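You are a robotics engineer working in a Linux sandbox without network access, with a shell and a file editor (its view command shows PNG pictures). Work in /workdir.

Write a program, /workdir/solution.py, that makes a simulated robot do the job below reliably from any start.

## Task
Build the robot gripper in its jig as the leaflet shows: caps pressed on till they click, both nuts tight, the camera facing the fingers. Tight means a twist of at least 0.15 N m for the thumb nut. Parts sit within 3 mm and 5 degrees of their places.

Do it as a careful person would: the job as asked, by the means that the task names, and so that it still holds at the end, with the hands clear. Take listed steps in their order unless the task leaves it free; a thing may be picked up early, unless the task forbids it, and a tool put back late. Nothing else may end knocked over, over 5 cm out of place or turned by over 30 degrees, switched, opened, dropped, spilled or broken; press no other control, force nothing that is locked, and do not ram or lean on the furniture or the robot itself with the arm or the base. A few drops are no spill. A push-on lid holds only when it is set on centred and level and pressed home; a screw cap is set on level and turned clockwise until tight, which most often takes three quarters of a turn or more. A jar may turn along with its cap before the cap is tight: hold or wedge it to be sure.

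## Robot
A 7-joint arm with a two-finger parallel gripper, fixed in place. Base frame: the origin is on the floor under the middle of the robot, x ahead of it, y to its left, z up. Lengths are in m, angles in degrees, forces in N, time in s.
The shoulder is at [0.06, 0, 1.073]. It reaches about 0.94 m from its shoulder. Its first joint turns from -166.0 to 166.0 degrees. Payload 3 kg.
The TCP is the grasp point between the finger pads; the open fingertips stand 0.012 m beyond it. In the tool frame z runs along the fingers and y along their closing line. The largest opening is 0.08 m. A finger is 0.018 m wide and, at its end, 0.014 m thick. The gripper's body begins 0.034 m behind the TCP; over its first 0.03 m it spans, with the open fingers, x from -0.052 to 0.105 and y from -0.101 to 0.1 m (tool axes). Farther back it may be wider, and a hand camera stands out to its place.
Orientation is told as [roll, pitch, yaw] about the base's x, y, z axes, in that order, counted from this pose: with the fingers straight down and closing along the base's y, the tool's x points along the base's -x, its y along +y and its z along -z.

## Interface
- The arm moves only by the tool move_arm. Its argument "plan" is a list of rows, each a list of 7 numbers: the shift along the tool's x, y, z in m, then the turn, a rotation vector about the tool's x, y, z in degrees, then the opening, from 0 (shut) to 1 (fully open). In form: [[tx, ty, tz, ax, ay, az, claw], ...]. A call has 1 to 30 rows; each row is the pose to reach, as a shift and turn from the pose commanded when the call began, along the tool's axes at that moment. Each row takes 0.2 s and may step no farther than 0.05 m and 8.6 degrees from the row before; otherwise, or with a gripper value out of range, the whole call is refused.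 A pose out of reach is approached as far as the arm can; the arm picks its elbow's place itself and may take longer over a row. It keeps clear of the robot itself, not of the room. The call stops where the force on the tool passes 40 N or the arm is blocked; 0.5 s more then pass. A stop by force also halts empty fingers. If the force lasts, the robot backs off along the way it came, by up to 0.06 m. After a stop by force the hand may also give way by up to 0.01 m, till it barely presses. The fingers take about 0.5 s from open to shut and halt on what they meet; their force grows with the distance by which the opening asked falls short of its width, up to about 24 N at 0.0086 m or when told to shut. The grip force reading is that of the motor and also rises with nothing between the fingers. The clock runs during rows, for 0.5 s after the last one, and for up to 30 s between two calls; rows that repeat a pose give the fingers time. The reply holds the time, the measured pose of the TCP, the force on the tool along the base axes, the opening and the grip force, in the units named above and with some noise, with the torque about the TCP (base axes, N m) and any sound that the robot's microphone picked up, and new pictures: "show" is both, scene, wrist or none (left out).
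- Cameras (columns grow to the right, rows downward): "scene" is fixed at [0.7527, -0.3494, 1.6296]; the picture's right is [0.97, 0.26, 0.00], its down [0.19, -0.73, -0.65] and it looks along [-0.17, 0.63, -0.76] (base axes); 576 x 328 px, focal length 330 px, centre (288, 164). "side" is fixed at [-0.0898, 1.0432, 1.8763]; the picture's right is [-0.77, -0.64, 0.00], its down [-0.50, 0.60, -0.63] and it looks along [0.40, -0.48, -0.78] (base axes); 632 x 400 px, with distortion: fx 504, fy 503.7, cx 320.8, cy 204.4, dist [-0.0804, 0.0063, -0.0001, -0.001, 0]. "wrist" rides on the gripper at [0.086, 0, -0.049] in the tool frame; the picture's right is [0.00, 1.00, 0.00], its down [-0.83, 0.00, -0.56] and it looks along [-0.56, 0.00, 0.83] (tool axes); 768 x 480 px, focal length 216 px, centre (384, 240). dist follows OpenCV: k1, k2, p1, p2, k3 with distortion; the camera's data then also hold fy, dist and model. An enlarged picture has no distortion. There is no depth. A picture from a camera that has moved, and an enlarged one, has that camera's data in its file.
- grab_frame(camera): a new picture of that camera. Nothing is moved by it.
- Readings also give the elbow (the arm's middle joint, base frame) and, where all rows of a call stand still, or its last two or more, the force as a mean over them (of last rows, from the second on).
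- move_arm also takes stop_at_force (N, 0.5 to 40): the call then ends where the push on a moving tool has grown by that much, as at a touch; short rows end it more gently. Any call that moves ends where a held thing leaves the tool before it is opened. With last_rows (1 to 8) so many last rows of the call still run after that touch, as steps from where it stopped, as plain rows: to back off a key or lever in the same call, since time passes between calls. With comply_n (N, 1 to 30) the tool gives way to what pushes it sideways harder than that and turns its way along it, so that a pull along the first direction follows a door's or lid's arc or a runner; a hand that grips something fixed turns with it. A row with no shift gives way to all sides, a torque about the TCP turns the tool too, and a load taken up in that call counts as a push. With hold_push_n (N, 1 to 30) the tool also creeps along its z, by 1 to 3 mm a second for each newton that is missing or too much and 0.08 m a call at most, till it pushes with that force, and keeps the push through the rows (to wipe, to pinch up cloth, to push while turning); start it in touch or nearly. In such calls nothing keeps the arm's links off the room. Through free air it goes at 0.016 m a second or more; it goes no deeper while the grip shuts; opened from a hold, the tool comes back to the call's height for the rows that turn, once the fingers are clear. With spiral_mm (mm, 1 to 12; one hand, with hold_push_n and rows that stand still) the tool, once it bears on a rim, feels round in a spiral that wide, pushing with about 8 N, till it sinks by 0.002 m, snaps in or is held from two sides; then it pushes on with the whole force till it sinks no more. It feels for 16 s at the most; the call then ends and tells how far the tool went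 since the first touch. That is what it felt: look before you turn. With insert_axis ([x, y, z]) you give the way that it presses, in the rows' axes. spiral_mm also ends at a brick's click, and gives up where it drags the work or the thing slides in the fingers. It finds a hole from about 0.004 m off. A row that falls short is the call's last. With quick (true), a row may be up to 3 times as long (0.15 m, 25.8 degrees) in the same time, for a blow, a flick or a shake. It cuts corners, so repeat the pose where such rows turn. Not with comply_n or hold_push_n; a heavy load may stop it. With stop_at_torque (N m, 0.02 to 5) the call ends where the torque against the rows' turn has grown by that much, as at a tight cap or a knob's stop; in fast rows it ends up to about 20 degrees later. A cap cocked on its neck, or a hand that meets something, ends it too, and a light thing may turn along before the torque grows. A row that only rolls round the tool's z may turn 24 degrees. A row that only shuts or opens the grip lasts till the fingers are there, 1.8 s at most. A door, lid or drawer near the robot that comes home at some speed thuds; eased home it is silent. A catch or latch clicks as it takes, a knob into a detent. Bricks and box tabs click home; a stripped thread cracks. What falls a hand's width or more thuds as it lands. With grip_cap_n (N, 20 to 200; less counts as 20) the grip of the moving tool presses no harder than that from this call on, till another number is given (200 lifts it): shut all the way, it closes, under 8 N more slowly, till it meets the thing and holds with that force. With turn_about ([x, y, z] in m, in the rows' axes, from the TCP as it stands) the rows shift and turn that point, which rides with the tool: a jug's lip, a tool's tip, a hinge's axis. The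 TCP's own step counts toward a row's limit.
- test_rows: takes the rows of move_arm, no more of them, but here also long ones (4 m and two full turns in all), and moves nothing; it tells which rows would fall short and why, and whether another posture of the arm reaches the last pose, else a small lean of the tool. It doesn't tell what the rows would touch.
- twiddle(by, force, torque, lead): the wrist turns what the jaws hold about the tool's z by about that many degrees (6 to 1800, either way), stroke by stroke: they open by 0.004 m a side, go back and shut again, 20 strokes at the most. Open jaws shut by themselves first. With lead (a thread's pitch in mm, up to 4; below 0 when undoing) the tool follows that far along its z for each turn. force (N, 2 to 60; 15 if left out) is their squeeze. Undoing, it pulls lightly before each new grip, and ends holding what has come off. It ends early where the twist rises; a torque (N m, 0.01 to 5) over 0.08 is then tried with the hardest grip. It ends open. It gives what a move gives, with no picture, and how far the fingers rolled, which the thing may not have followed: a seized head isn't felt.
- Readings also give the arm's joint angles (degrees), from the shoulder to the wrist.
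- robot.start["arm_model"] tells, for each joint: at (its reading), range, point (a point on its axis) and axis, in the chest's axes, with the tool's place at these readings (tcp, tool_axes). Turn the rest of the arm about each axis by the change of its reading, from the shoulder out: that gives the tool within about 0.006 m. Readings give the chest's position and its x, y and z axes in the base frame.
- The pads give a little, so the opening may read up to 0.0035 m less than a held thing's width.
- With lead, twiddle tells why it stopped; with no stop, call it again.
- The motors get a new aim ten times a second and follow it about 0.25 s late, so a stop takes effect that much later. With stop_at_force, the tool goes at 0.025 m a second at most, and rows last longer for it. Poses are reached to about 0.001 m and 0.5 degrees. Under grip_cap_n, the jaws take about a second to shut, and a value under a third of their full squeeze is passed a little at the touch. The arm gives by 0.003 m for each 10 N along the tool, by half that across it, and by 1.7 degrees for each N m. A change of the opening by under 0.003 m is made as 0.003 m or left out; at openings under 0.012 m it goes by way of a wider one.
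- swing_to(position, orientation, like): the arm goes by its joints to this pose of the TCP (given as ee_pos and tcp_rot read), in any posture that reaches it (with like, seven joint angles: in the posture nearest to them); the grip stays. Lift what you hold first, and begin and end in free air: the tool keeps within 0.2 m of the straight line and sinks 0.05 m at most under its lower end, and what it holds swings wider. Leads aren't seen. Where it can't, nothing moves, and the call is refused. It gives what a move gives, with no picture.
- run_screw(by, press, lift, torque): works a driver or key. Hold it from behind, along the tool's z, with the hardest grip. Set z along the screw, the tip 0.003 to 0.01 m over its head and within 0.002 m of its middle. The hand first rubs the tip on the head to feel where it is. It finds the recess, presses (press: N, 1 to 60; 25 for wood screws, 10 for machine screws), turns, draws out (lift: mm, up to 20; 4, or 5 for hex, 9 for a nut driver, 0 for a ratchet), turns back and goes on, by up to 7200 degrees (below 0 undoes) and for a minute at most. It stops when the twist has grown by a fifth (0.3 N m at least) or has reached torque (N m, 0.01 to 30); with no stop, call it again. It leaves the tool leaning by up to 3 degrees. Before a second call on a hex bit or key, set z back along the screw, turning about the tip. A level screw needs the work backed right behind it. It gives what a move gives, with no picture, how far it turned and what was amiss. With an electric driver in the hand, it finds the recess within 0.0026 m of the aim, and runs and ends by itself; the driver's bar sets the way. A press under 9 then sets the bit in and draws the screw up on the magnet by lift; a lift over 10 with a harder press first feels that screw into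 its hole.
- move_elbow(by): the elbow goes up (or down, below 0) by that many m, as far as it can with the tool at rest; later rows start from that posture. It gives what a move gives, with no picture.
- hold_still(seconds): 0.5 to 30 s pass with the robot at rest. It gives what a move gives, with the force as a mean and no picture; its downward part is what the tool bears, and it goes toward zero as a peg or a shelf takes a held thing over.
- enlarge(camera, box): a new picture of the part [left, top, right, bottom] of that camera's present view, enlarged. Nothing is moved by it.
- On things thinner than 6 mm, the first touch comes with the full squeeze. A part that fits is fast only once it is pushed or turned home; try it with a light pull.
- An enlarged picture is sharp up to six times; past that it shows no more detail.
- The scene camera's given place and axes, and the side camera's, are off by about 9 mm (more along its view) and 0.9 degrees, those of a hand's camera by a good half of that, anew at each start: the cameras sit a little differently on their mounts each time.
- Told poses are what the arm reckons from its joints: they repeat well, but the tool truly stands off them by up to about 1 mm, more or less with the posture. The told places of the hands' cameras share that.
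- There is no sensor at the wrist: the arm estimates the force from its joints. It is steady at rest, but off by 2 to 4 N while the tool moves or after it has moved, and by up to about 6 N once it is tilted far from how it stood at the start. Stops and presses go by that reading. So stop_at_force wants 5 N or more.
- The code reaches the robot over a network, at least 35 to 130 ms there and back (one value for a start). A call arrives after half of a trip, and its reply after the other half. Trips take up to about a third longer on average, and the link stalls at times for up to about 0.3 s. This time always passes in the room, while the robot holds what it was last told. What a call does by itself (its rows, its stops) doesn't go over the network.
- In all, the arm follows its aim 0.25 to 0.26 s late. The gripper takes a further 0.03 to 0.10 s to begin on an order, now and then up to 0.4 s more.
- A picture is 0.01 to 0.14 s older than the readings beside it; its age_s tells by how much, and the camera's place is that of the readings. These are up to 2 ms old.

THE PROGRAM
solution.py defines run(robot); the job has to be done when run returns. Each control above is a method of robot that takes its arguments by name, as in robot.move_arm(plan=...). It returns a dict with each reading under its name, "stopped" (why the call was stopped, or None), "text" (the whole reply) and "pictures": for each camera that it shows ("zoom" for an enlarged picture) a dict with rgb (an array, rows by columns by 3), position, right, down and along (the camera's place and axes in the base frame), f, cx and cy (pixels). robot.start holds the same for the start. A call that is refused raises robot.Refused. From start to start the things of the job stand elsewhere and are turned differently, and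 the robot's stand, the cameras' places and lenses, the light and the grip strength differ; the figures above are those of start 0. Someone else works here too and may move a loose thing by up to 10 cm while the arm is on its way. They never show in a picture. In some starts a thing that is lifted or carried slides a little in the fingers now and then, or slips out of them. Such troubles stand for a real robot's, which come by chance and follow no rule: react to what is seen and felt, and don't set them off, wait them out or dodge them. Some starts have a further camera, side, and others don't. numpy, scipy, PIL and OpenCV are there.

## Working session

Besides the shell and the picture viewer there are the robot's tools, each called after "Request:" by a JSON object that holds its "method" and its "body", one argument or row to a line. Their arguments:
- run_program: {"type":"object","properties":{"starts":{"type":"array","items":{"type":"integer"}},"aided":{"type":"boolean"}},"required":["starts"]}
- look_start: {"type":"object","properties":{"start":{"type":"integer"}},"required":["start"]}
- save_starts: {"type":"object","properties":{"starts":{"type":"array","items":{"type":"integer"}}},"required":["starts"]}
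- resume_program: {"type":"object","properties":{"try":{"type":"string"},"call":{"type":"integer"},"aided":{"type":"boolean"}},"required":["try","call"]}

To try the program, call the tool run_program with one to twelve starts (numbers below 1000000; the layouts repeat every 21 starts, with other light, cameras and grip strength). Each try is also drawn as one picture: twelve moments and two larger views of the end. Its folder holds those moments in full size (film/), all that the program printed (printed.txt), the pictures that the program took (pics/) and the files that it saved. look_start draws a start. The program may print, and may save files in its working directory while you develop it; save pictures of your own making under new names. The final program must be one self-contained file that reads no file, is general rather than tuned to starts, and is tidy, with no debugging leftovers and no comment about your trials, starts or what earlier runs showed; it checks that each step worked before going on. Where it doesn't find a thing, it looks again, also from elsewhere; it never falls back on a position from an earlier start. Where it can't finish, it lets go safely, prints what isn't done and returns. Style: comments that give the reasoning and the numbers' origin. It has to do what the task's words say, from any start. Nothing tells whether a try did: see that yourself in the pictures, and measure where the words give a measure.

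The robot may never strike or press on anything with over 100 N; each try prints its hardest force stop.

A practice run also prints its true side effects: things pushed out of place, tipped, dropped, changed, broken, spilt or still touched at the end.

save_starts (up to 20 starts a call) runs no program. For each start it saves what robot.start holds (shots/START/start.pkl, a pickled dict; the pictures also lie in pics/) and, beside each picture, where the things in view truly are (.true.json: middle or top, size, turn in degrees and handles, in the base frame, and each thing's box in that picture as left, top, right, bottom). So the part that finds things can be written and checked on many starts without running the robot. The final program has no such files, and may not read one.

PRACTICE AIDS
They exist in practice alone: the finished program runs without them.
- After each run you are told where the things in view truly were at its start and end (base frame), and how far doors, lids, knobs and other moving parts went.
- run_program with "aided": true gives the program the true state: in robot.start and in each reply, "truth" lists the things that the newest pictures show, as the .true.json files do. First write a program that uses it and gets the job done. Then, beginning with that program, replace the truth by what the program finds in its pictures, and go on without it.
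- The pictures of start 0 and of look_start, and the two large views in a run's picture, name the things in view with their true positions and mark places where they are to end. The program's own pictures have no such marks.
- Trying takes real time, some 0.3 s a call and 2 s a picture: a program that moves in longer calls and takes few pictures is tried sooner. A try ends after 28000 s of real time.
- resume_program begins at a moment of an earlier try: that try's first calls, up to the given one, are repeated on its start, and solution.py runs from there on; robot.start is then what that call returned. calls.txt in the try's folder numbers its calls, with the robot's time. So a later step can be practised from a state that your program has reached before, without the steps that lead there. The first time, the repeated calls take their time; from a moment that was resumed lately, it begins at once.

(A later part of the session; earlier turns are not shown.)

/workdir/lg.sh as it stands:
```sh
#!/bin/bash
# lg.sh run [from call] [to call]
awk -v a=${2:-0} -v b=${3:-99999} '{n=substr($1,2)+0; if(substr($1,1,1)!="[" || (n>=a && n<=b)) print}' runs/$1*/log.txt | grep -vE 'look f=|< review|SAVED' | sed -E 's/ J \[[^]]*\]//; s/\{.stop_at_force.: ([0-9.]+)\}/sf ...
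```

View /workdir/runs/025_start4/film.png

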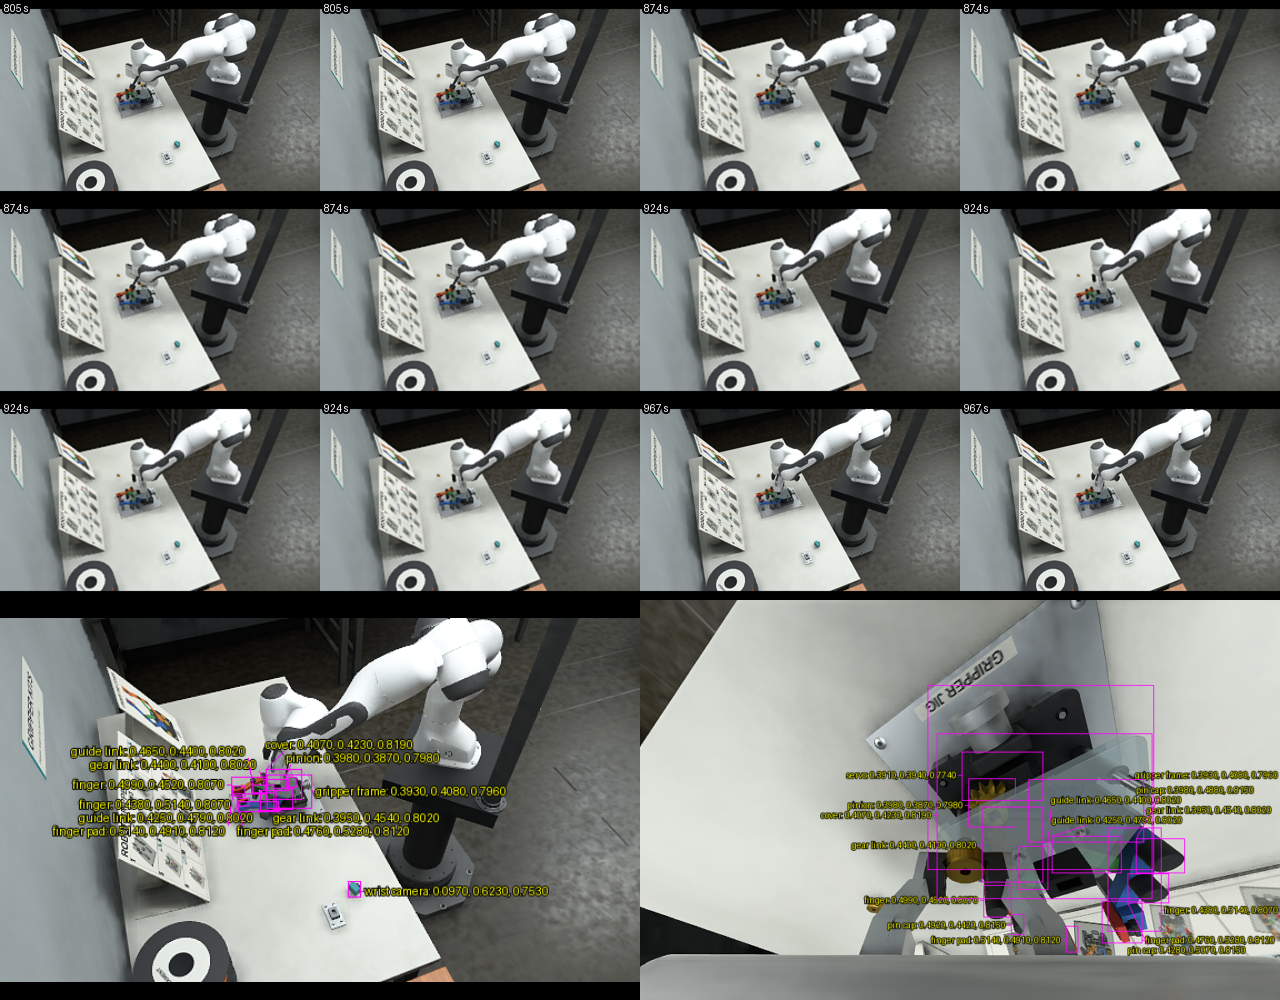

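```bash
cd /workdir; W=200 ./lg.sh 021_start4 28 135; cat runs/025_start4/printed.txt | head -40
```

```text
[30 83] mv 15 t63 [ 728. 148.8 1075.1] [ 0. 8. 45.1] F [ 0. -0.2 -0.1] w79.9 g0 
[32 88] < scan -> None
[32 88] loose camera 0.83 [ 97.71 625.07 735.09 152.12]; blue gear link 0.73 [-38.79 645.42 735.09 67.51]; servo 0.73 [ 37.23 757.87 735.09 -78.47]; frame 0.66 [ 273.03 557.19 735.09 -167.04]; guide l
[32 88] > do frame
[32 88] > pick frame .
[32 88] < choose frame 0.66 [ 273.03 557.19 735.09 -167.04] . -> grasp(hold (0, 0, 24, 0, 41) tool [ 0. 0. 35.8 -90. ] pitch 0 open 51.0 cost 1.0 seat (51.0, 0.0))
[33 92] mv 22 t71 [274.4 557.1 845. ] [ -0.2 0. 102.7] F [-0.1 0.4 0.5] w50.9 g0 
[34 93] mv 2 t72 [273.3 557.9 846.2] [ 0.3 0.1 103.2] F [-1.4 -0.2 -0.5] w50.9 g0 
[35 94] < refit frame 0.66 [ 273.03 557.19 735.09 -167.04] . () -> ([ 273.4 557.39 734.8 -167.19], 0.88)
[35 94] fit sup 0.88 share 0.87 n 606 x [-0.44 -0.12 -0.29 -0.14] err [0.02 0.05 0.08 0.04]
[35 94] < choose frame 1.00 [ 273.4 557.39 734.8 -167.19] . -> grasp(hold (0, 0, 24, 0, 41) tool [ 0. 0. 35.8 -90. ] pitch 0 open 51.0 cost 1.0 seat (51.0, 0.0))
[36 95] mv 10 t75 [273.5 556.9 808.3] [ -0.2 0. 102.7] F [-0.7 -1. 0.1] w50.9 g0 
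[37 97] mv 14 sf6 t78 [273.4 557.6 771. ] [ -0.2 0. 102.7] F [-0.8 2.6 0.1] w50.9 g0 
[38 99] < refit frame 1.00 [ 273.4 557.39 734.8 -167.19] . -> ([ 273.45 557.43 734.7 -167.13], 0.88)
[38 99] fit sup 0.88 share 0.86 n 600 x [-0.05 -0.02 -0.09 0.06] err [0.02 0.05 0.04 0.04]
[39 100] mv 1 t80 [273.4 557.5 771. ] [ -0.2 0. 102.7] F [-1. 1.7 0. ] w41.6 g44 
[39 100] < pick frame . -> True
[39 100] > insert frame
[40 105] mv 22 t85 [406.4 421.5 846.9] [ -0.1 -0.4 -135.2] F [-1.4 2. -0.5] w41.6 g44 
[41 108] mv 6 t86 [405.9 420.7 830. ] [ 0.1 0.2 -134.5] F [-1.6 1.5 -0.4] w41.6 g44 
[42 109] HELD frame (0, 0, 24, 0) [-0.03 0.03 -0.07 -0.19 0.04 -0.18]
[42 109] < refit_held . -> True
[42 109] fit sup 0.84 share 0.80 n 557 x [-0.05 0.03 -0.06 -0.18 0.03 -0.18] err [0.06 0.02 0.05 0.06 0.04 0.05]
[42 109] < measure . . -> .
[42 109] fit sup 0.80 share 0.76 n 304 x [-0.24 -0.29 -0.32 -0.03 -0.02 0.01] err [0.04 0.04 0.07 0.06 0.06 0.05]
[43 111] mv 6 sf6 t88 [406. 420.2 821.5] [ -0.2 -0.2 -135.1] F [-0.6 0.4 -1.3] w41.6 g44 
[44 113] mv 5 sf6 t90 [405.9 420.8 813.7] [ -0.2 -0.2 -135.1] F [ 1.1 0.9 -1.8] w41.6 g44 
[45 117] mv 12 sf8 t93 [405.8 420.4 803. ] [ -0.2 0.1 -135.1] F [3.3 1.3 3.5] w41.6 g44 
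[45 117] < note frame 0.60 -> None
[46 119] mv 1 t95 [405.7 420.4 802.9] [ -0.2 0.1 -135.1] F [0.8 0.3 1.4] w51.7 g0 
[47 121] mv 11 sf15 t97 [405.5 419.7 841.2] [ -0.2 0.1 -135.1] F [-1.1 0.2 0.6] w51.7 g0 
[48 122] mv 3 t98 [405.7 420.1 852.6] [ -0.2 0.1 -135.1] F [ 0.9 2. -0.2] w51.7 g0 
[49 123] < measure . . -> .
[49 123] fit sup 0.82 share 0.81 n 427 x [-0.43 -0.34 0.04 0.04 -0. 0.01] err [0.04 0.04 0.06 0.04 0.04 0.03]
[49 123] < check frame -> True
[49 123] fit sup 0.89 share 0.85 n 593 x [-0.11 -0.03 0.53 0. 0.03 -0.02] err [0.02 0.05 0.07 0.05 0.06 0.04]
[49 123] < insert frame -> True
[49 123] < do frame -> None
[49 123] > do servo
[49 123] > pick servo .
[49 123] < choose servo 0.73 [ 37.23 757.87 735.09 -78.47] . -> grasp(hold (0, -7.5, 30.5, 0, 39.6) tool [ -0. -10.5 42.3 90. ] pitch 0 open 49.6 cost 5.3 seat (47.6, 3.2000015258789745))
[50 127] mv 22 t104 [156. 644.4 852.8] [ 0. 0.2 82.9] F [-0.4 0.3 0.7] w48.6 g0 
[51 130] mv 14 t107 [ 26.3 755.1 852.5] [ 0.4 -0.1 12. ] F [-0.9 1. -0.6] w48.6 g0 
[52 132] < refit servo 0.82 [ 37.44 758.26 735.09 -78.44] . . -> ([ 37.73 758.32 734.64 -78.28], 0.89)
[52 132] fit sup 0.89 share 0.88 n 617 x [ 0. 0.29 -0.45 0.16] err [0.02 0.08 0.12 0.12]
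[52 132] fit sup 0.79 share 0.67 n 471 x [-0.01 -0.29 -0.29 0. ] err [0.02 0.08 0.14 0.13]
[52 132] < choose servo 1.00 [ 37.73 758.32 734.64 -78.28] . -> grasp(hold (0, -7.5, 30.5, 0, 39.6) tool [ -0. -10.5 42.3 90. ] pitch 0 open 49.6 cost 5.3 seat (47.6, 3.2000015258789745))
[53 134] mv 11 t110 [ 27.7 756. 799.1] [ 0. -0.2 11.5] F [-1.3 0. 0.6] w48.6 g0 
[54 137] mv 9 sf6 t113 [ 27.8 756.1 777.1] [-0.1 0.3 11.5] F [-0.1 -1.1 0.1] w48.6 g0 
[55 138] < refit servo 1.00 [ 37.73 758.32 734.64 -78.28] . -> ([ 37.51 758.38 734.51 -78.44], 0.93)
[55 138] fit sup 0.93 share 0.90 n 513 x [-0.1 -0.2 -0.13 -0.17] err [0.02 0.1 0.06 0.16]
[56 140] mv 1 t114 [ 27.7 756. 777. ] [-0.1 0.3 11.6] F [-0.8 0.3 1.5] w39.1 g43 
[56 140] < pick servo . -> True
[56 140] > insert servo
[57 146] mv 22 t119 [224.6 552.4 828. ] [ 0. 0. 29.9] F [-0.1 1.8 -2.3] w39.1 g43 
[58 151] mv 21 t124 [385.7 387.4 854. ] [ 0.1 0.3 45.5] F [-1.1 -0.9 1.4] w39.1 g44 
[59 153] mv 6 sf6 t126 [383.3 387.4 834.5] [-0.1 -0.2 45. ] F [ 0.6 1.1 -0.9] w39.1 g44 
[60 154] HELD servo (0, -7.5, 30.5, 0) [-1.08 -0.02 0.13 -0.66 0.92 -0.17]
[60 154] < refit_held . -> True
[60 154] fit sup 0.82 share 0.84 n 416 x [-1.08 -0.02 0.13 -0.66 0.92 -0.17] err [0.13 0.04 0.08 0.15 0.16 0.27]
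[60 154] < measure . . -> .
[60 154] fit sup 0.84 share 0.76 n 751 x [ 0.05 -0.06 0.09 -0.02 0.1 -0.02 0.04 -0.04 -0.04] err [0.07 0.07 0.05 0.04 0.03 0.05]
[61 156] mv 6 sf6 t128 [382.7 385.3 826.7] [-0.5 -1. 44.5] F [ 0.5 0.9 -1. ] w39.1 g44 
[62 157] mv 5 sf6 t129 [382.5 386. 819.8] [-0.5 -1. 45.1] F [-1.1 0.7 1.1] w39.1 g44 
[63 164] mv 22 sf8 t134 [382.7 386.5 794.5] [-0.9 -0.6 44.7] F [ 1.7 1.3 -0.2] w39.1 g44 
[64 166] mv 1 sf8 t135 [382.7 386.2 793.6] [-0.9 -0.8 44.9] F [1. 3.9 0.6] w39.1 g44 
[64 166] < note servo -0.30 -> None
[65 168] mv 1 t137 [382.7 386.3 793.3] [-0.9 -0.8 44.9] F [-2.4 0. 0.5] w47.2 g0 
[66 170] mv 8 sf15 t139 [382.2 385.3 817.7] [-0.6 -0.8 44.8] F [ 0.7 -0.1 -0.2] w47.2 g0 
[67 171] mv 4 t140 [382.8 385.8 841.1] [-0.6 -0.8 44.8] F [-0.4 1.6 -0.4] w47.2 g0 
[68 172] < measure . . -> .
[68 172] fit sup 0.89 share 0.83 n 798 x [ 0.15 0.08 0.62 -0. 0. 0.14 -0.08 -0.17 -0.19] err [0.06 0.08 0.06 0.04 0.05 0.06]
[68 172] < check servo -> True
[68 172] fit sup 0.73 share 0.83 n 426 x [ 0.17 -1.32 1.3 -0.17 -0.35 0.01] err [0.05 0.2 0.21 0.29 0.2 0.23]
[68 172] < insert servo -> True
[68 172] < do servo -> None
[68 172] > do pinion
[68 172] > pick pinion .
[68 172] < choose pinion 0.73 [398.95 665.28 735.09 47.74] . -> grasp(hold (0, 0, 11.2, None, 16) tool [ 0. 0. 23. 60.] pitch 0 open 26.0 cost 0.5 seat (26.0, 0.0))
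[69 175] mv 16 t145 [398.6 665.1 832.6] [ 0.3 0. 107.9] F [-1.1 -1.7 0.1] w26.1 g0 
[70 177] < refit pinion 0.88 [399.02 665.87 735.09 47.98] . . -> ([398.94 666.08 734.63 47.94], 0.81)
[70 177] fit sup 0.81 share 0.73 n 514 x [ 0.1 0.19 -0.46 -0.04] err [0.09 0.16 0.28 0.18]
[70 177] fit sup 0.76 share 0.67 n 470 x [ 0.18 0.01 -0.45 -0.02] err [0.18 0.03 0.28 0.18]
[70 177] fit sup 0.73 share 0.67 n 468 x [ 0.12 0.08 -0.44 0. ] err [0.15 0.1 0.29 0.18]
[70 177] < choose pinion 1.00 [398.94 666.08 734.63 47.94] . -> grasp(hold (0, 0, 11.2, None, 16) tool [ 0. 0. 23. 60.] pitch 0 open 26.0 cost 0.5 seat (26.0, 0.0))
[71 179] mv 12 t148 [399.5 666.6 768.6] [ -0.2 0. 107.9] F [-0.4 1.1 -0.6] w26.1 g0 
[72 180] mv 5 sf6 t150 [398.5 665.8 757.1] [ -0.2 0. 107.9] F [-1.6 0.7 1.8] w26.1 g0 
[73 182] < refit pinion 1.00 [398.94 666.08 734.63 47.94] . -> ([399. 665.73 734.96 48.01], 0.87)
[73 182] fit sup 0.87 share 0.89 n 621 x [-0.23 -0.28 0.33 0.07] err [0.07 0.13 0.11 0.18]
[74 183] mv 1 t151 [398.7 665.6 757.6] [ -0.2 0. 107.9] F [-1.3 1. 2.8] w15.1 g44 
[74 183] < pick pinion . -> True
[74 183] > insert pinion
[75 189] mv 22 t156 [397.8 387.5 855.1] [-0.2 0.2 15.1] F [-0.2 -0.1 -1.2] w15.1 g44 
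[76 191] mv 4 t157 [397.9 387. 849.7] [ 0. 0.2 15.1] F [-2.3 0.8 0.7] w15.1 g44 
[77 193] mv 4 sf6 t158 [398. 386.5 838.3] [ 0. -0.3 14.6] F [-1.1 1.2 -0.5] w15.1 g44 
[78 194] HELD pinion (0, 0, 11.2, None) [ 0.06 -0.06 0.17 1.41 0.07 -0.22]
[78 194] < refit_held . -> True
[78 194] fit sup 0.89 share 0.88 n 476 x [ 0.06 -0.06 0.17 1.41 0.07 -0.22] err [0.17 0.04 0.16 0.26 0.43 0.27]
[78 194] < measure . . -> .
[78 194] fit sup 0.90 share 0.88 n 918 x [ 0.18 -0.29 0.44 -0.04 0.02 0. -0.01 -0.17 -0.04 0.12 -0.08 -0.13] err [0.12 0.1 0.07 0.05 0.06 0.07]
[79 196] mv 6 sf6 t160 [398.1 386.2 830. ] [ 1.5 -0.1 14.6] F [-0.2 2.1 -2.2] w15.1 g44 
[80 198] mv 5 sf6 t162 [398.1 385.6 823. ] [ 1.6 0. 15. ] F [-1.3 1.3 0. ] w15.1 g44 
[81 202] mv 13 sf8 t165 [398. 387. 811.1] [ 1.5 0. 14.6] F [-1.6 0.5 1.3] w15.1 g45 STOP stopped in row 13: force 
[81 202] < note pinion 1.03 -> None
[82 204] mv 1 t166 [398. 387. 811.1] [ 1.5 0. 14.6] F [-1.6 0.5 1. ] w24.1 g0 
[83 205] mv 5 sf15 t168 [398.3 387. 823.1] [ 1.5 0. 14.6] F [1.6 0.1 0.4] w24.1 g0 
[84 206] mv 5 t169 [397.9 386.2 860.4] [ 1.5 0. 14.6] F [-0.8 0.5 2.1] w24.1 g0 
[85 207] < measure . . -> .
[85 207] fit sup 0.87 share 0.82 n 967 x [ 0. -0.21 0.37 -0.1 0.01 0.02 -0.13 0.03 -0.09 -0.41 0.41 -0.05] err [0.07 0.08 0.06 0.05 0.05 0.05]
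[85 208] < check pinion -> True
[85 208] fit sup 0.86 share 0.79 n 556 x [-0.35 -0.52 1.77 0.78 -0.35 -0.44] err [0.07 0.13 0.22 0.33 0.24 0.18]
[85 208] < insert pinion -> True
[85 208] < do pinion -> None
[85 208] > do right gear link
[85 208] > pick orange gear link .
[85 208] < choose orange gear link 0.77 [280.28 328.87 735.09 -67.62] . -> grasp(hold (0, 0, 11.2, None, 14) tool [ 0. 0. 23. 80.] pitch 0 open 24.0 cost 0.5 seat (24.0, 0.0))
[86 210] mv 11 t172 [280.2 328.9 833.1] [ 0.1 0. 12.6] F [-1.4 1.2 0.8] w24.1 g0 
[87 212] < refit orange gear link 0.87 [280.57 328.7 735.09 -67.48] . () -> ([280.85 328.75 734.61 -67.58], 0.79)
[87 212] fit sup 0.79 share 0.74 n 517 x [ 0.06 0.26 -0.48 -0.1 ] err [0.03 0.08 0.13 0.07]
[87 212] < choose orange gear link 1.00 [280.85 328.75 734.61 -67.58] . -> grasp(hold (0, 0, 11.2, None, 14) tool [ 0. 0. 23. 80.] pitch 0 open 24.0 cost 0.5 seat (24.0, 0.0))
[88 214] mv 11 t176 [280.4 328.3 776.1] [ 0. 0. 12.2] F [-1. 0.8 1.2] w24.1 g0 
[89 217] mv 8 sf6 t178 [281.5 329. 758. ] [ 0. 0. 12.7] F [-0.1 1.5 0.2] w24.1 g0 
[90 218] < refit orange gear link 1.00 [280.85 328.75 734.61 -67.58] . -> ([280.81 328.8 735.13 -67.55], 0.94)
[90 218] fit sup 0.94 share 0.87 n 597 x [-0.06 -0.01 0.52 0.03] err [0.03 0.08 0.06 0.07]
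[91 219] mv 1 t179 [281.5 329. 758. ] [ 0. 0. 12.7] F [-0.1 1.5 0.2] w12.8 g44 
[91 219] < pick orange gear link . -> True
[91 219] > insert right gear link
[92 227] mv 21 t184 [419.3 408.4 856.1] [-0.2 0.1 85. ] F [-0.7 0.7 -1.6] w12.8 g44 
[93 228] HELD orange gear link (0, 0, 11.2, None) [-0.14 -0.02 0.04 0.02 -0.06 0.2 ]
[93 228] < refit_held . -> True
[93 228] fit sup 0.89 share 0.81 n 494 x [-0.14 -0.02 0.04 0.02 -0.06 0.2 ] err [0.11 0.03 0.1 0.12 0.24 0.1 ]
[93 228] < measure . . -> .
[93 228] fit sup 0.88 share 0.84 n 1020 x [ 0.02 0.04 0.33 -0.09 -0.01 -0.15 0.07 -0.14 0.16 -0.09 -0.2 0.29 -0.46 0.54 0.26] err [0.07 0.11 0.09 0.04 0.03 0.05]
[94 230] mv 6 sf6 t186 [419. 408.4 847.9] [ 0.2 0.4 85. ] F [-0.6 1.5 0.7] w12.8 g44 
[95 232] mv 5 sf6 t187 [418.8 408.5 841.1] [-0.2 0.1 85. ] F [ 0. 0.9 -1. ] w12.8 g44 
[96 239] mv 22 sf8 t192 [418.8 409. 815.4] [-0.2 0.1 85.4] F [-0.6 0.5 0.6] w12.8 g44 
[97 241] mv 5 sf8 t194 [419.2 408.5 811.5] [ 0.2 -0.1 85.4] F [1. 0.1 2.2] w12.8 g44 
[97 241] < note right gear link 0.35 -> None
[98 243] mv 1 t195 [419.1 408.6 810.7] [ 0.3 0.1 85. ] F [-1. 0.2 3.4] w23.6 g0 
[99 245] mv 7 sf15 t197 [418.4 408.1 830.2] [ 0.5 0.1 85. ] F [ 0. -0.1 -1.3] w23.8 g0 
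[100 247] mv 5 t198 [419.2 408.7 861.5] [-0.1 0.3 85.3] F [ 0. 0.9 -0.9] w23.8 g0 
[101 248] < measure . . -> .
[101 248] fit sup 0.88 share 0.84 n 1405 x [-0.06 0.01 0.48 -0.08 0.02 -0.17 0.14 -0.03 0.09 0.04 0.06 0.89 -0.43 0.24 -0.13] err [0.07 0.1 0.09 0.04 0.04 0.06]
[101 248] < check right gear link -> True
[101 248] fit sup 0.85 share 0.78 n 524 x [-0.01 -0.17 0.07 0.4 -0.09 0.28] err [0.03 0.09 0.12 0.24 0.15 0.09]
[101 248] < insert right gear link -> True
[101 248] < do right gear link -> None
[101 248] > do left gear link
[101 248] > pick blue gear link .
[101 248] < choose blue gear link 0.73 [-38.79 645.42 735.09 67.51] . -> grasp(hold (0, 0, 11.2, None, 14) tool [ 0. 0. 23. 70.] pitch 0 open 24.0 cost 0.5 seat (24.0, 0.0))
[102 253] mv 21 t203 [-39.1 645.9 833.4] [ -0.4 0. 137.6] F [ 0.9 0.5 -0.9] w23.8 g0 
[103 254] < refit blue gear link 0.88 [-38.24 645.81 735.09 67.67] . () -> ([-38.48 646.04 734.62 67.55], 0.82)
[103 254] fit sup 0.82 share 0.72 n 502 x [ 0.12 0.29 -0.47 -0.12] err [0.05 0.1 0.17 0.08]
[103 254] < choose blue gear link 1.00 [-38.48 646.04 734.62 67.55] . -> grasp(hold (0, 0, 11.2, None, 14) tool [ 0. 0. 23. 70.] pitch 0 open 24.0 cost 0.5 seat (24.0, 0.0))
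[104 257] mv 11 t207 [-38.1 645.6 775.8] [ 0.2 -0.1 137.5] F [-1. 2. 0.3] w23.8 g0 
[105 259] mv 8 sf6 t209 [-39.2 646.2 757.8] [ 0.2 0. 137.5] F [ 1.4 1.4 -0.1] w23.8 g0 
[106 262] < refit blue gear link 1.00 [-38.48 646.04 734.62 67.55] . -> ([-38.54 646.03 734.79 67.53], 0.92)
[106 262] fit sup 0.92 share 0.84 n 580 x [-0.04 0.04 0.16 -0.02] err [0.04 0.08 0.07 0.07]
[107 263] mv 1 t210 [-39.2 646.2 757.8] [ 0.2 0. 137.6] F [1.3 1.4 0. ] w12.6 g44 
[107 263] < pick blue gear link . -> True
[107 263] > insert left gear link
[108 271] mv 22 t215 [213.3 521.2 824.7] [ -0.2 0. 147.8] F [ 0. 1.6 -2.1] w12.6 g44 
[109 276] mv 18 t219 [393.6 433.6 856.4] [ 0.2 0.2 154.9] F [-0.1 -0.1 0.6] w12.6 g44 
[110 277] HELD blue gear link (0, 0, 11.2, None) [-0.07 -0.01 -0.04 0.11 -0.22 0.22]
[110 277] < refit_held . -> True
[110 277] fit sup 0.90 share 0.78 n 495 x [-0.07 -0.01 -0.06 0.09 -0.34 0.21] err [0.12 0.03 0.11 0.15 0.24 0.1 ]
[110 277] < measure . . -> .
[110 277] fit sup 0.81 share 0.73 n 1346 x [-0.01 -0.02 0.18 -0.01 -0.04 0.01 -0.07 -0.18 0.03 0.09 -0.13 -0.19 -0.65 -0.62 0.04 0.08 -0.27 0.24] err [0.09 0.08 0.08 0.05 0.04 0.06]
[111 280] mv 6 sf6 t221 [392.4 433.6 847.8] [ 0.2 0.2 154.9] F [ 1.1 1.6 -0.4] w12.6 g44 
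[112 282] mv 5 sf6 t223 [392.8 433.7 840.8] [ 0.2 0.2 155.4] F [ 0.6 -1.3 -2.5] w12.6 g44 
[113 291] mv 22 sf8 t228 [392.8 433.8 814.9] [ -0.1 0.4 155. ] F [ 0.1 0.3 -0.9] w12.6 g44 
[114 294] mv 5 sf8 t229 [392.7 434. 811.3] [ -0.1 0.4 155. ] F [-0.6 -1.7 4. ] w12.6 g44 
[114 294] < note left gear link 0.28 -> None
[115 297] mv 1 t230 [392.7 434.1 810.2] [ -0.1 0.4 154.9] F [-0.6 -0.6 1.4] w23.6 g0 
[116 299] mv 7 sf15 t232 [392.2 433.9 830.6] [ -0.1 0.4 155. ] F [0.7 1.1 0.1] w23.6 g0 
[117 300] mv 5 t234 [393.4 433. 861.3] [ 0.2 0. 155.4] F [-0.7 0. -1.2] w23.6 g0 
[118 302] < measure . . -> .
[118 302] fit sup 0.88 share 0.78 n 1660 x [ 0.21 -0.32 0.39 -0.08 -0.1 0.07 -0.4 -0.03 -0.09 -0.33 -0.05 -0.22 -0.99 -0.33 -1.31 -0.01 0.01 0.06] err [0.07 0.08 0.07 0.05 0.04 0.05]
[118 302] < check left gear link -> True
[118 302] fit sup 0.86 share 0.77 n 538 x [ 0.23 -0.13 0.14 0.13 -0.09 0.13] err [0.05 0.09 0.12 0.2 0.14 0.08]
[118 302] < insert left gear link -> True
[118 302] < do left gear link -> None
[118 302] > do right guide link
[118 302] > pick guide link .
[118 302] < choose guide link 0.84 [574.3 361.58 735.09 -13.22] . -> grasp(hold (0, 0, 11.2, None, 14) tool [ 0. 0. 23. 100.] pitch 0 open 24.0 cost 0.3 seat (24.0, 0.0))
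[119 306] mv 17 t238 [573.8 361.4 833.1] [-0.2 0.1 86.5] F [1.8 0.7 0.6] w23.6 g0 
[120 307] < refit guide link 0.90 [574.4 361.33 735.09 -13.14] . () -> ([574.48 361.5 734.75 -13.15], 0.93)
[120 307] fit sup 0.93 share 0.92 n 425 x [ 0.04 0.18 -0.33 -0.01] err [0.03 0.07 0.12 0.08]
[120 307] < choose guide link 1.00 [574.48 361.5 734.75 -13.15] . -> grasp(hold (0, 0, 11.2, None, 14) tool [ 0. 0. 23. 100.] pitch 0 open 24.0 cost 0.3 seat (24.0, 0.0))
[121 310] mv 11 t242 [574.8 361.3 783.8] [ 0.2 -0.1 86.8] F [-0.8 -0.3 0.7] w23.6 g0 
[122 311] mv 3 sf6 t243 [574.4 361.7 776.5] [ 0.2 -0.1 86.8] F [-0.5 1.2 -1.4] w23.6 g0 
[123 313] mv 8 sf6 t245 [574.1 361.5 757.8] [-0.2 0.1 86.9] F [ 0.3 -0.4 1.3] w23.6 g0 
[124 314] < refit guide link 1.00 [574.48 361.5 734.75 -13.15] . -> ([574.58 361.54 734.94 -13.22], 0.99)
[124 314] fit sup 0.99 share 0.95 n 407 x [ 0.09 0.03 0.18 -0.07] err [0.03 0.07 0.06 0.1 ]
[125 315] mv 1 t246 [574.2 361.5 757.8] [-0.2 0.1 86.9] F [ 0.4 -0.4 1.3] w12.8 g44 
[125 315] < pick guide link . -> True
[125 315] > insert right guide link
[126 322] mv 22 t251 [437.5 436.8 856.6] [ 0. -0.2 105. ] F [-0.5 1.3 0. ] w12.8 g44 
[127 324] HELD guide link (0, 0, 11.2, None) [-0.08 -0.15 -0.02 -0.4 0.17 -0.04]
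[127 324] < refit_held . -> True
[127 324] fit sup 0.98 share 0.95 n 359 x [-0.08 -0.15 -0.02 -0.4 0.17 -0.04] err [0.14 0.07 0.12 0.22 0.28 0.24]
[127 324] < measure . . -> .
[127 324] fit sup 0.92 share 0.81 n 1025 x [ 0.12 -0.01 -0.18 0.02 -0.08 -0.03 -0.25 0.02 0.02 0. 0. 0. 0. 0. 0. -0. -0.03 0.11 0.28 0.09 0.08] err [0.05 0.08 0.1 0.04 0.04 0.03]
[128 327] mv 6 sf6 t253 [436.7 438. 847.3] [ -0.4 -0.2 105. ] F [-0.8 1. -0.8] w12.8 g44 
[129 329] mv 5 sf6 t254 [436.8 437.8 840.6] [ -0.5 0.3 104.5] F [-0.5 2.4 -0.7] w12.8 g44 
[130 336] mv 22 sf8 t259 [437.2 438.1 814.1] [ -0.4 -0.2 104.5] F [-0.7 -0.6 -1. ] w12.8 g44 
[131 339] mv 5 sf8 t261 [437.6 438.1 811. ] [ -0.4 -0.2 105. ] F [0.7 0.1 4. ] w12.8 g44 
[131 339] < note right guide link 0.40 -> None
[132 341] mv 1 t262 [437.7 438.3 810.5] [ -0.7 -0.2 105. ] F [-0.8 -0.3 0.6] w23.8 g0 
[133 344] mv 7 sf15 t264 [437.2 437.9 830.3] [ -0.7 -0.2 105. ] F [0.5 0.5 0. ] w23.8 g0 
[134 345] mv 5 t266 [436.5 437.2 860.7] [ -0.7 -0.2 105. ] F [-0.6 1.1 -0.6] w23.8 g0 
[135 346] < measure . . -> .
[135 346] fit sup 0.88 share 0.79 n 1621 x [-0.03 0.01 0.17 -0.05 0. -0.13 0.1 0.2 0.16 -0.04 -0.06 -0.07 -0.23 0.23 0.38 0.23 -0.31 0.27 -0. 0.05 0.45] err [0.04 0.06 0.07 0.04 0.04 0.03]
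[135 346] < check right guide link -> True
[135 346] fit sup 0.95 share 0.92 n 390 x [0.16 0.06 0.25 0.12 0.03 0.24] err [0.04 0.08 0.11 0.24 0.21 0.17]
[135 346] < insert right guide link -> True
[135 346] < do right guide link -> None
[135 346] > do left guide link
[135 346] > pick guide link .
[135 346] < choose guide link 0.64 [ 63.58 564.71 735.09 162.07] . -> grasp(hold (0, 0, 11.2, None, 14) tool [ 0. 0. 23. -110.] pitch 0 open 24.0 cost 1.8 seat (22.0, 0.0))
built 16 calls 419 real 433 s cpu 1
```

```bash
cd /workdir; grep -h -B3 -A6 'left the tool' runs/0{1,2}*/log.txt | grep -vE 'look f|fit sup' | sed -E 's/ J \[[^]]*\]//; s/ +/ /g' | cut -c1-260 | head -120
```

```text
[40 114] move_arm 1 t87 [291.2 515.5 763.3] [-0.1 0. 18.1] F [ 0.5 -1. 1.7] w32.0 g24 {'mean force': [0.53, -0.89, 1.37], "joints allow a turn about the tool's z of": [110.0, -300.0]}
[40 114] < pick frame . -> True cpu 0.3
[40 114] > insert frame
[41 120] move_arm 22 t91 [477.9 340.8 835.8] [ 0.5 -0.2 41.5] F [-0.7 1. 2.3] w4.0 g24 STOP stopped in row 16: the held thing left the tool; the commanded pose is now the measured one {"joints allow a turn about the tool's z of": [160.0, -250.0], 'stopped in r
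[42 121] < refit_held . -> False cpu 0.0
[42 121] < measure . . -> . cpu 0.0
[43 124] move_arm 22 {'stop_at_force': 6} t92 [478.8 340.1 835.7] [ 0.6 -0.4 41.7] F [-2.2 0.5 1.9] w4.0 g24 STOP stopped in row 4: the force on the tool changed by as much as was asked; the commanded pose now lies on the row's line, as far along as the tool g
--
[39 47] move_arm 1 t82 [291. 516.1 763.1] [ 0.3 0.3 18.4] F [ 0.5 -1.5 0.9] w32.0 g24 
[39 47] < pick frame . -> True cpu 0.3
[39 47] > insert frame
[40 51] move_arm 22 t86 [479.8 336.8 843.3] [ 0.2 -0.1 41.1] F [-0.9 0.8 -0.2] w0.0 g14 STOP stopped in row 19: the held thing left the tool 
--
[100 122] move_arm 1 t194 [496.1 161.9 757.6] [-0.3 -0.4 97.3] F [-0.7 0.7 1.5] w13.2 g24 
[100 122] < pick orange gear link . -> True cpu 0.7
[100 122] > insert right gear link
[101 124] move_arm 22 t196 [495.8 162. 821.7] [-0.4 -0.4 97.3] F [ 0.2 -0.2 -0.7] w0.0 g17 STOP stopped in row 6: the held thing left the tool 
--
[118 283] move_arm 1 t228 [404.5 369.4 757.5] [ 0. 0. 120.8] F [-1.5 -0.6 0.6] w13.2 g24 
[118 283] < pick blue gear link . -> True cpu 1.1
[118 283] > insert left gear link
[119 287] move_arm 22 t231 [450.2 366.4 858.4] [ -0.1 -0.1 140.3] F [-0.6 -0.6 0.6] w0.0 g18 STOP stopped in row 11: the held thing left the tool 
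[119 287] > recover
[120 289] move_arm 4 t232 [449.4 366.6 934.1] [ -0.2 0. 140.4] F [ 0. -0.3 -0.1] w80.0 g0 
[121 291] < review . -> None cpu 1.2
[121 291] < recover -> None cpu 1.2
[121 291] > pick blue gear link .
--
[402 1014] move_arm 1 t772 [731. 277.6 754. ] [-0.1 0.1 59.5] F [-0.1 -0.7 0.8] w31.6 g24 
[402 1014] < pick pad . -> True cpu 0.7
[402 1014] > insert right pad
[403 1017] move_arm 22 t775 [702.1 329.9 822.2] [-0.2 0.2 87.1] F [-0.4 0.3 0.5] w0.0 g13 STOP stopped in row 12: the held thing left the tool 
[403 1017] > recover
[404 1018] move_arm 5 t776 [701.7 329.8 935. ] [-0.1 0.2 87.1] F [ 0. -0.9 -0.1] w80.0 g0 
[405 1020] < review . -> None cpu 0.5
[405 1020] < recover -> None cpu 0.6
[405 1020] > pick pad .
--
[216 550] move_arm 1 t421 [224.2 795. 751.7] [ 0.2 30.1 -161. ] F [ 1.1 -1. 1.5] w15.2 g26 
[216 550] < pick blue finger . -> True cpu 0.4
[216 550] > put_down .
[217 552] move_arm 16 t422 [224.2 794.8 771.9] [ 0.1 30.1 -161. ] F [0.5 0.6 0.5] w0.0 g18 STOP stopped in row 5: the held thing left the tool 
[217 552] > recover
[218 554] move_arm 6 t424 [223.9 794.8 934.7] [ 0. 30.3 -161. ] F [ 0.5 -1.8 -1.2] w80.1 g0 
[219 555] < review . -> None cpu 0.4
[219 555] < recover -> None cpu 0.4
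[219 555] > pick blue finger .
```

```bash
cd /workdir; grep -h 'HELD' runs/0{1,2}*/log.txt | sed -E 's/ +/ /g' | awk '{s=$0; sub(/.*\[/,"",s); sub(/\]/,"",s); n=split(s,a," "); if (a[1]^2>1 || a[3]^2>1 || a[5]^2>4) print}' | head -40; grep -h HELD runs/0{1,2}*/log.txt | wc -l; grep -h -A1 'twiddle' runs/025*/log.txt | cut -c1-700 | head -20
```

```text
[146 365] HELD guide link (0, 0, 11.2, None) [-0.18 -0.12 1.67 -0.38 -1.54 2.63]
[231 605] HELD cap (0, 0, 2.2, None) [-0.41 -0.01 -0.12 -0.26 2.06 0. ]
[249 650] HELD cap (0, 0, 2.2, None) [-0.06 -0. -0.4 0.12 -2.31 0. ]
[284 740] HELD cap (0, 0, 2.2, None) [ 1.16 -0.07 -1.26 0.11 -3.91 0. ]
[375 961] HELD pad (-9.9, 0, 7, 90) [-1.08 0.04 5.05 -0.06 -4.48 0. ]
[171 429] HELD guide link (0, 0, 11.2, None) [ -1.14 0.14 3.24 -1.38 -11.97 2.13]
[202 517] HELD orange finger (-21.3, 82.7, 6, 0) [-0. -0.08 -0.11 0.06 -2.81 0.1 ]
[306 773] HELD cap (0, 0, 2.2, None) [ 1.18 -0.11 -0.41 -0.49 2.74 -0. ]
[59 152] HELD servo (0, -7.5, 30.5, 0) [ 6.35 -0.6 7.95 2.11 -3.86 -3.05]
[62 165] HELD servo (0, -7.5, 30.5, 0) [ -3.28 -0.18 5.11 -0.97 -23.74 -1.61]
[60 154] HELD servo (0, -7.5, 30.5, 0) [-1.08 -0.02 0.13 -0.66 0.92 -0.17]
[212 547] HELD cap (0, 0, 2.2, None) [ 0.68 -0. -0.51 0. 3.7 -0. ]
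[250 660] HELD cap (0, 0, 2.2, None) [ 1.37 0.12 -1.17 -0.38 -1.95 -0. ]
[466 1087] HELD pad (-9.9, 0, 7, 90) [ 0.12 0.12 -0.11 -0.12 -2.86 -0.08]
[472 1100] HELD pad (-9.9, 0, 7, 90) [-0.04 0.01 0.07 0.01 2.3 0.05]
[343 588] HELD pad (-5.6, 0, 11.5, 0) [-1.86 -0.35 1.45 1.24 0.16 0.56]
123
[393 219]     twiddle 0 {'by': 200, 'force': 15, 'torque': 0.22, 'lead': 0.8} t896 [421.  376.5 831.3] [ 0.7  1.7 73.1] F [-0.8 -0.3 -0.1] w32.6 g0 J [-74 -39 122 128  50  43 -61] STOP the twist at the wrist rose to the torque asked for {'fingers rolled': 46.0, 'strokes': 2}
[393 219]       TEXT clock: 896.1 | ee_pos: [0.421, 0.3765, 0.8313] | tcp_rot: [0.7, 1.7, 73.1] | wrist_force: [-0.8, -0.3, -0.1] | mean force: [-0.73, -0.07, -0.15] | moment: [-0.07, -0.13, 0.12] | width: 0.0326 | finger_force: 0.1 | joint angles: [-74.1, -38.6, 122.4, 128.1, 50.4, 43.2, -60.7] | elbow: [0.064, 0.2421, 1.2929] | chest position: [-0.0001, -0.0, 1.073] | chest axes: [[1.0, 0.0, 0.0], [0.0, 1.0, 0.0], [0.0, 0.0, 1.0]] | fingers rolled: 46.0 | strokes: 2 | stopped: the twist at the wrist rose to the torque asked for
--
[395 292]     twiddle 0 {'by': 200, 'force': 15, 'torque': 0.22, 'lead': 0.8} t924 [422.2 376.3 831.7] [-0.3  1.8 35. ] F [-2.2  0.9  0.7] w32.6 g0 J [-69 -45 117 127  58  48 -27]  {'fingers rolled': 200.0, 'strokes': 4}
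[395 292]       TEXT clock: 923.6 | ee_pos: [0.4222, 0.3763, 0.8317] | tcp_rot: [-0.3, 1.8, 35.0] | wrist_force: [-2.2, 0.9, 0.7] | mean force: [-2.03, 0.21, 0.35] | moment: [-0.22, -0.28, 0.19] | width: 0.0326 | finger_force: 0.0 | joint angles: [-69.3, -44.8, 116.7, 127.1, 57.7, 48.5, -26.7] | elbow: [0.041, 0.259, 1.271] | chest position: [-0.0001, -0.0, 1.073] | chest axes: [[1.0, 0.0, 0.0], [0.0, 1.0, 0.0], [0.0, 0.0, 1.0]] | fingers rolled: 200.0 | strokes: 4
--
[397 323]     twiddle 0 {'by': 200, 'force': 40, 'torque': 0.22, 'lead': 0.8} t935 [422.3 376.2 831.7] [ 0.   1.9 31.1] F [-0.5 -0.6  0.4] w32.2 g0 J [-69 -45 116 127  58  49 -24] STOP the twist at the wrist rose to the torque asked for {'fingers rolled': 2.0, 'strokes': 2}
[397 323]       TEXT clock: 934.9 | ee_pos: [0.4223, 0.3762, 0.8317] | tcp_rot: [0.0, 1.9, 31.1] | wrist_force: [-0.5, -0.6, 0.4] | mean force: [-0.21, -0.09, 0.42] | moment: [-0.02, -0.16, 0.05] | width: 0.0322 | finger_force: 0.1 | joint angles: [-69.3, -45.1, 116.5, 127.0, 58.4, 49.2, -23.5] | elbow: [0.0409, 0.26, 1.2701] | chest position: [-0.0001, -0.0, 1.073] | chest axes: [[1.0, 0.0, 0.0], [0.0, 1.0, 0.0], [0.0, 0.0, 1.0]] | fingers rolled: 2.0 | strokes: 2 | stopped: the twist at the wrist rose to the torque asked for
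--
[399 355]     twiddle 0 {'by': 200, 'force': 40, 'torque': 0.3, 'lead': 0.8} t946 [422.7 376.2 831.7] [-0.1  1.9 24.4] F [ 0.   0.3 -0.8] w32.2 g0 J [-69 -46 116 127  59  50 -17] STOP the twist at the wrist rose to the torque asked for {'fingers rolled': 2.0, 'strokes': 2}
[399 355]       TEXT clock: 945.9 | ee_pos: [0.4227, 0.3762, 0.8317] | tcp_rot: [-0.1, 1.9, 24.4] | wrist_force: [0.0, 0.3, -0.8] | mean force: [0.1, 0.51, -0.99] | moment: [-0.03, -0.11, 0.1] | width: 0.0322 | finger_force: 0.1 | joint angles: [-68.9, -45.9, 115.8, 126.8, 59.4, 50.0, -17.3] | elbow: [0.038, 0.2621, 1.2669] | chest position: [-0.0001, -0.0, 1.073] | chest axes: [[1.0, 0.0, 0.0], [0.0, 1.0, 0.0], [0.0, 0.0, 1.0]] | fingers rolled: 2.0 | strokes: 2 | stopped: the twist at the wrist rose to the torque asked for
--
[401 389]     twiddle 0 {'by': 200, 'force': 40, 'torque': 0.45, 'lead': 0.8} t958 [422.7 375.7 831.4] [-0.1  2.  13.5] F [-1.4  0.8  0.4] w32.2 g0 J [-68 -47 115 127  61  51  -7] STOP the twist at the wrist rose to the torque asked for {'fingers rolled': 2.0, 'strokes': 2}
[401 389]       TEXT clock: 957.5 | ee_pos: [0.4227, 0.3757, 0.8314] | tcp_rot: [-0.1, 2.0, 13.5] | wrist_force: [-1.4, 0.8, 0.4] | mean force: [-1.31, 0.9, 0.37] | moment: [-0.1, -0.19, 0.17] | width: 0.0322 | finger_force: 0.2 | joint angles: [-68.2, -47.1, 114.8, 126.7, 61.0, 51.2, -7.4] | elbow: [0.035, 0.2649, 1.2632] | chest position: [-0.0001, -0.0, 1.073] | chest axes: [[1.0, 0.0, 0.0], [0.0, 1.0, 0.0], [0.0, 0.0, 1.0]] | fingers rolled: 2.0 | strokes: 2 | stopped: the twist at the wrist rose to the torque asked for
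```

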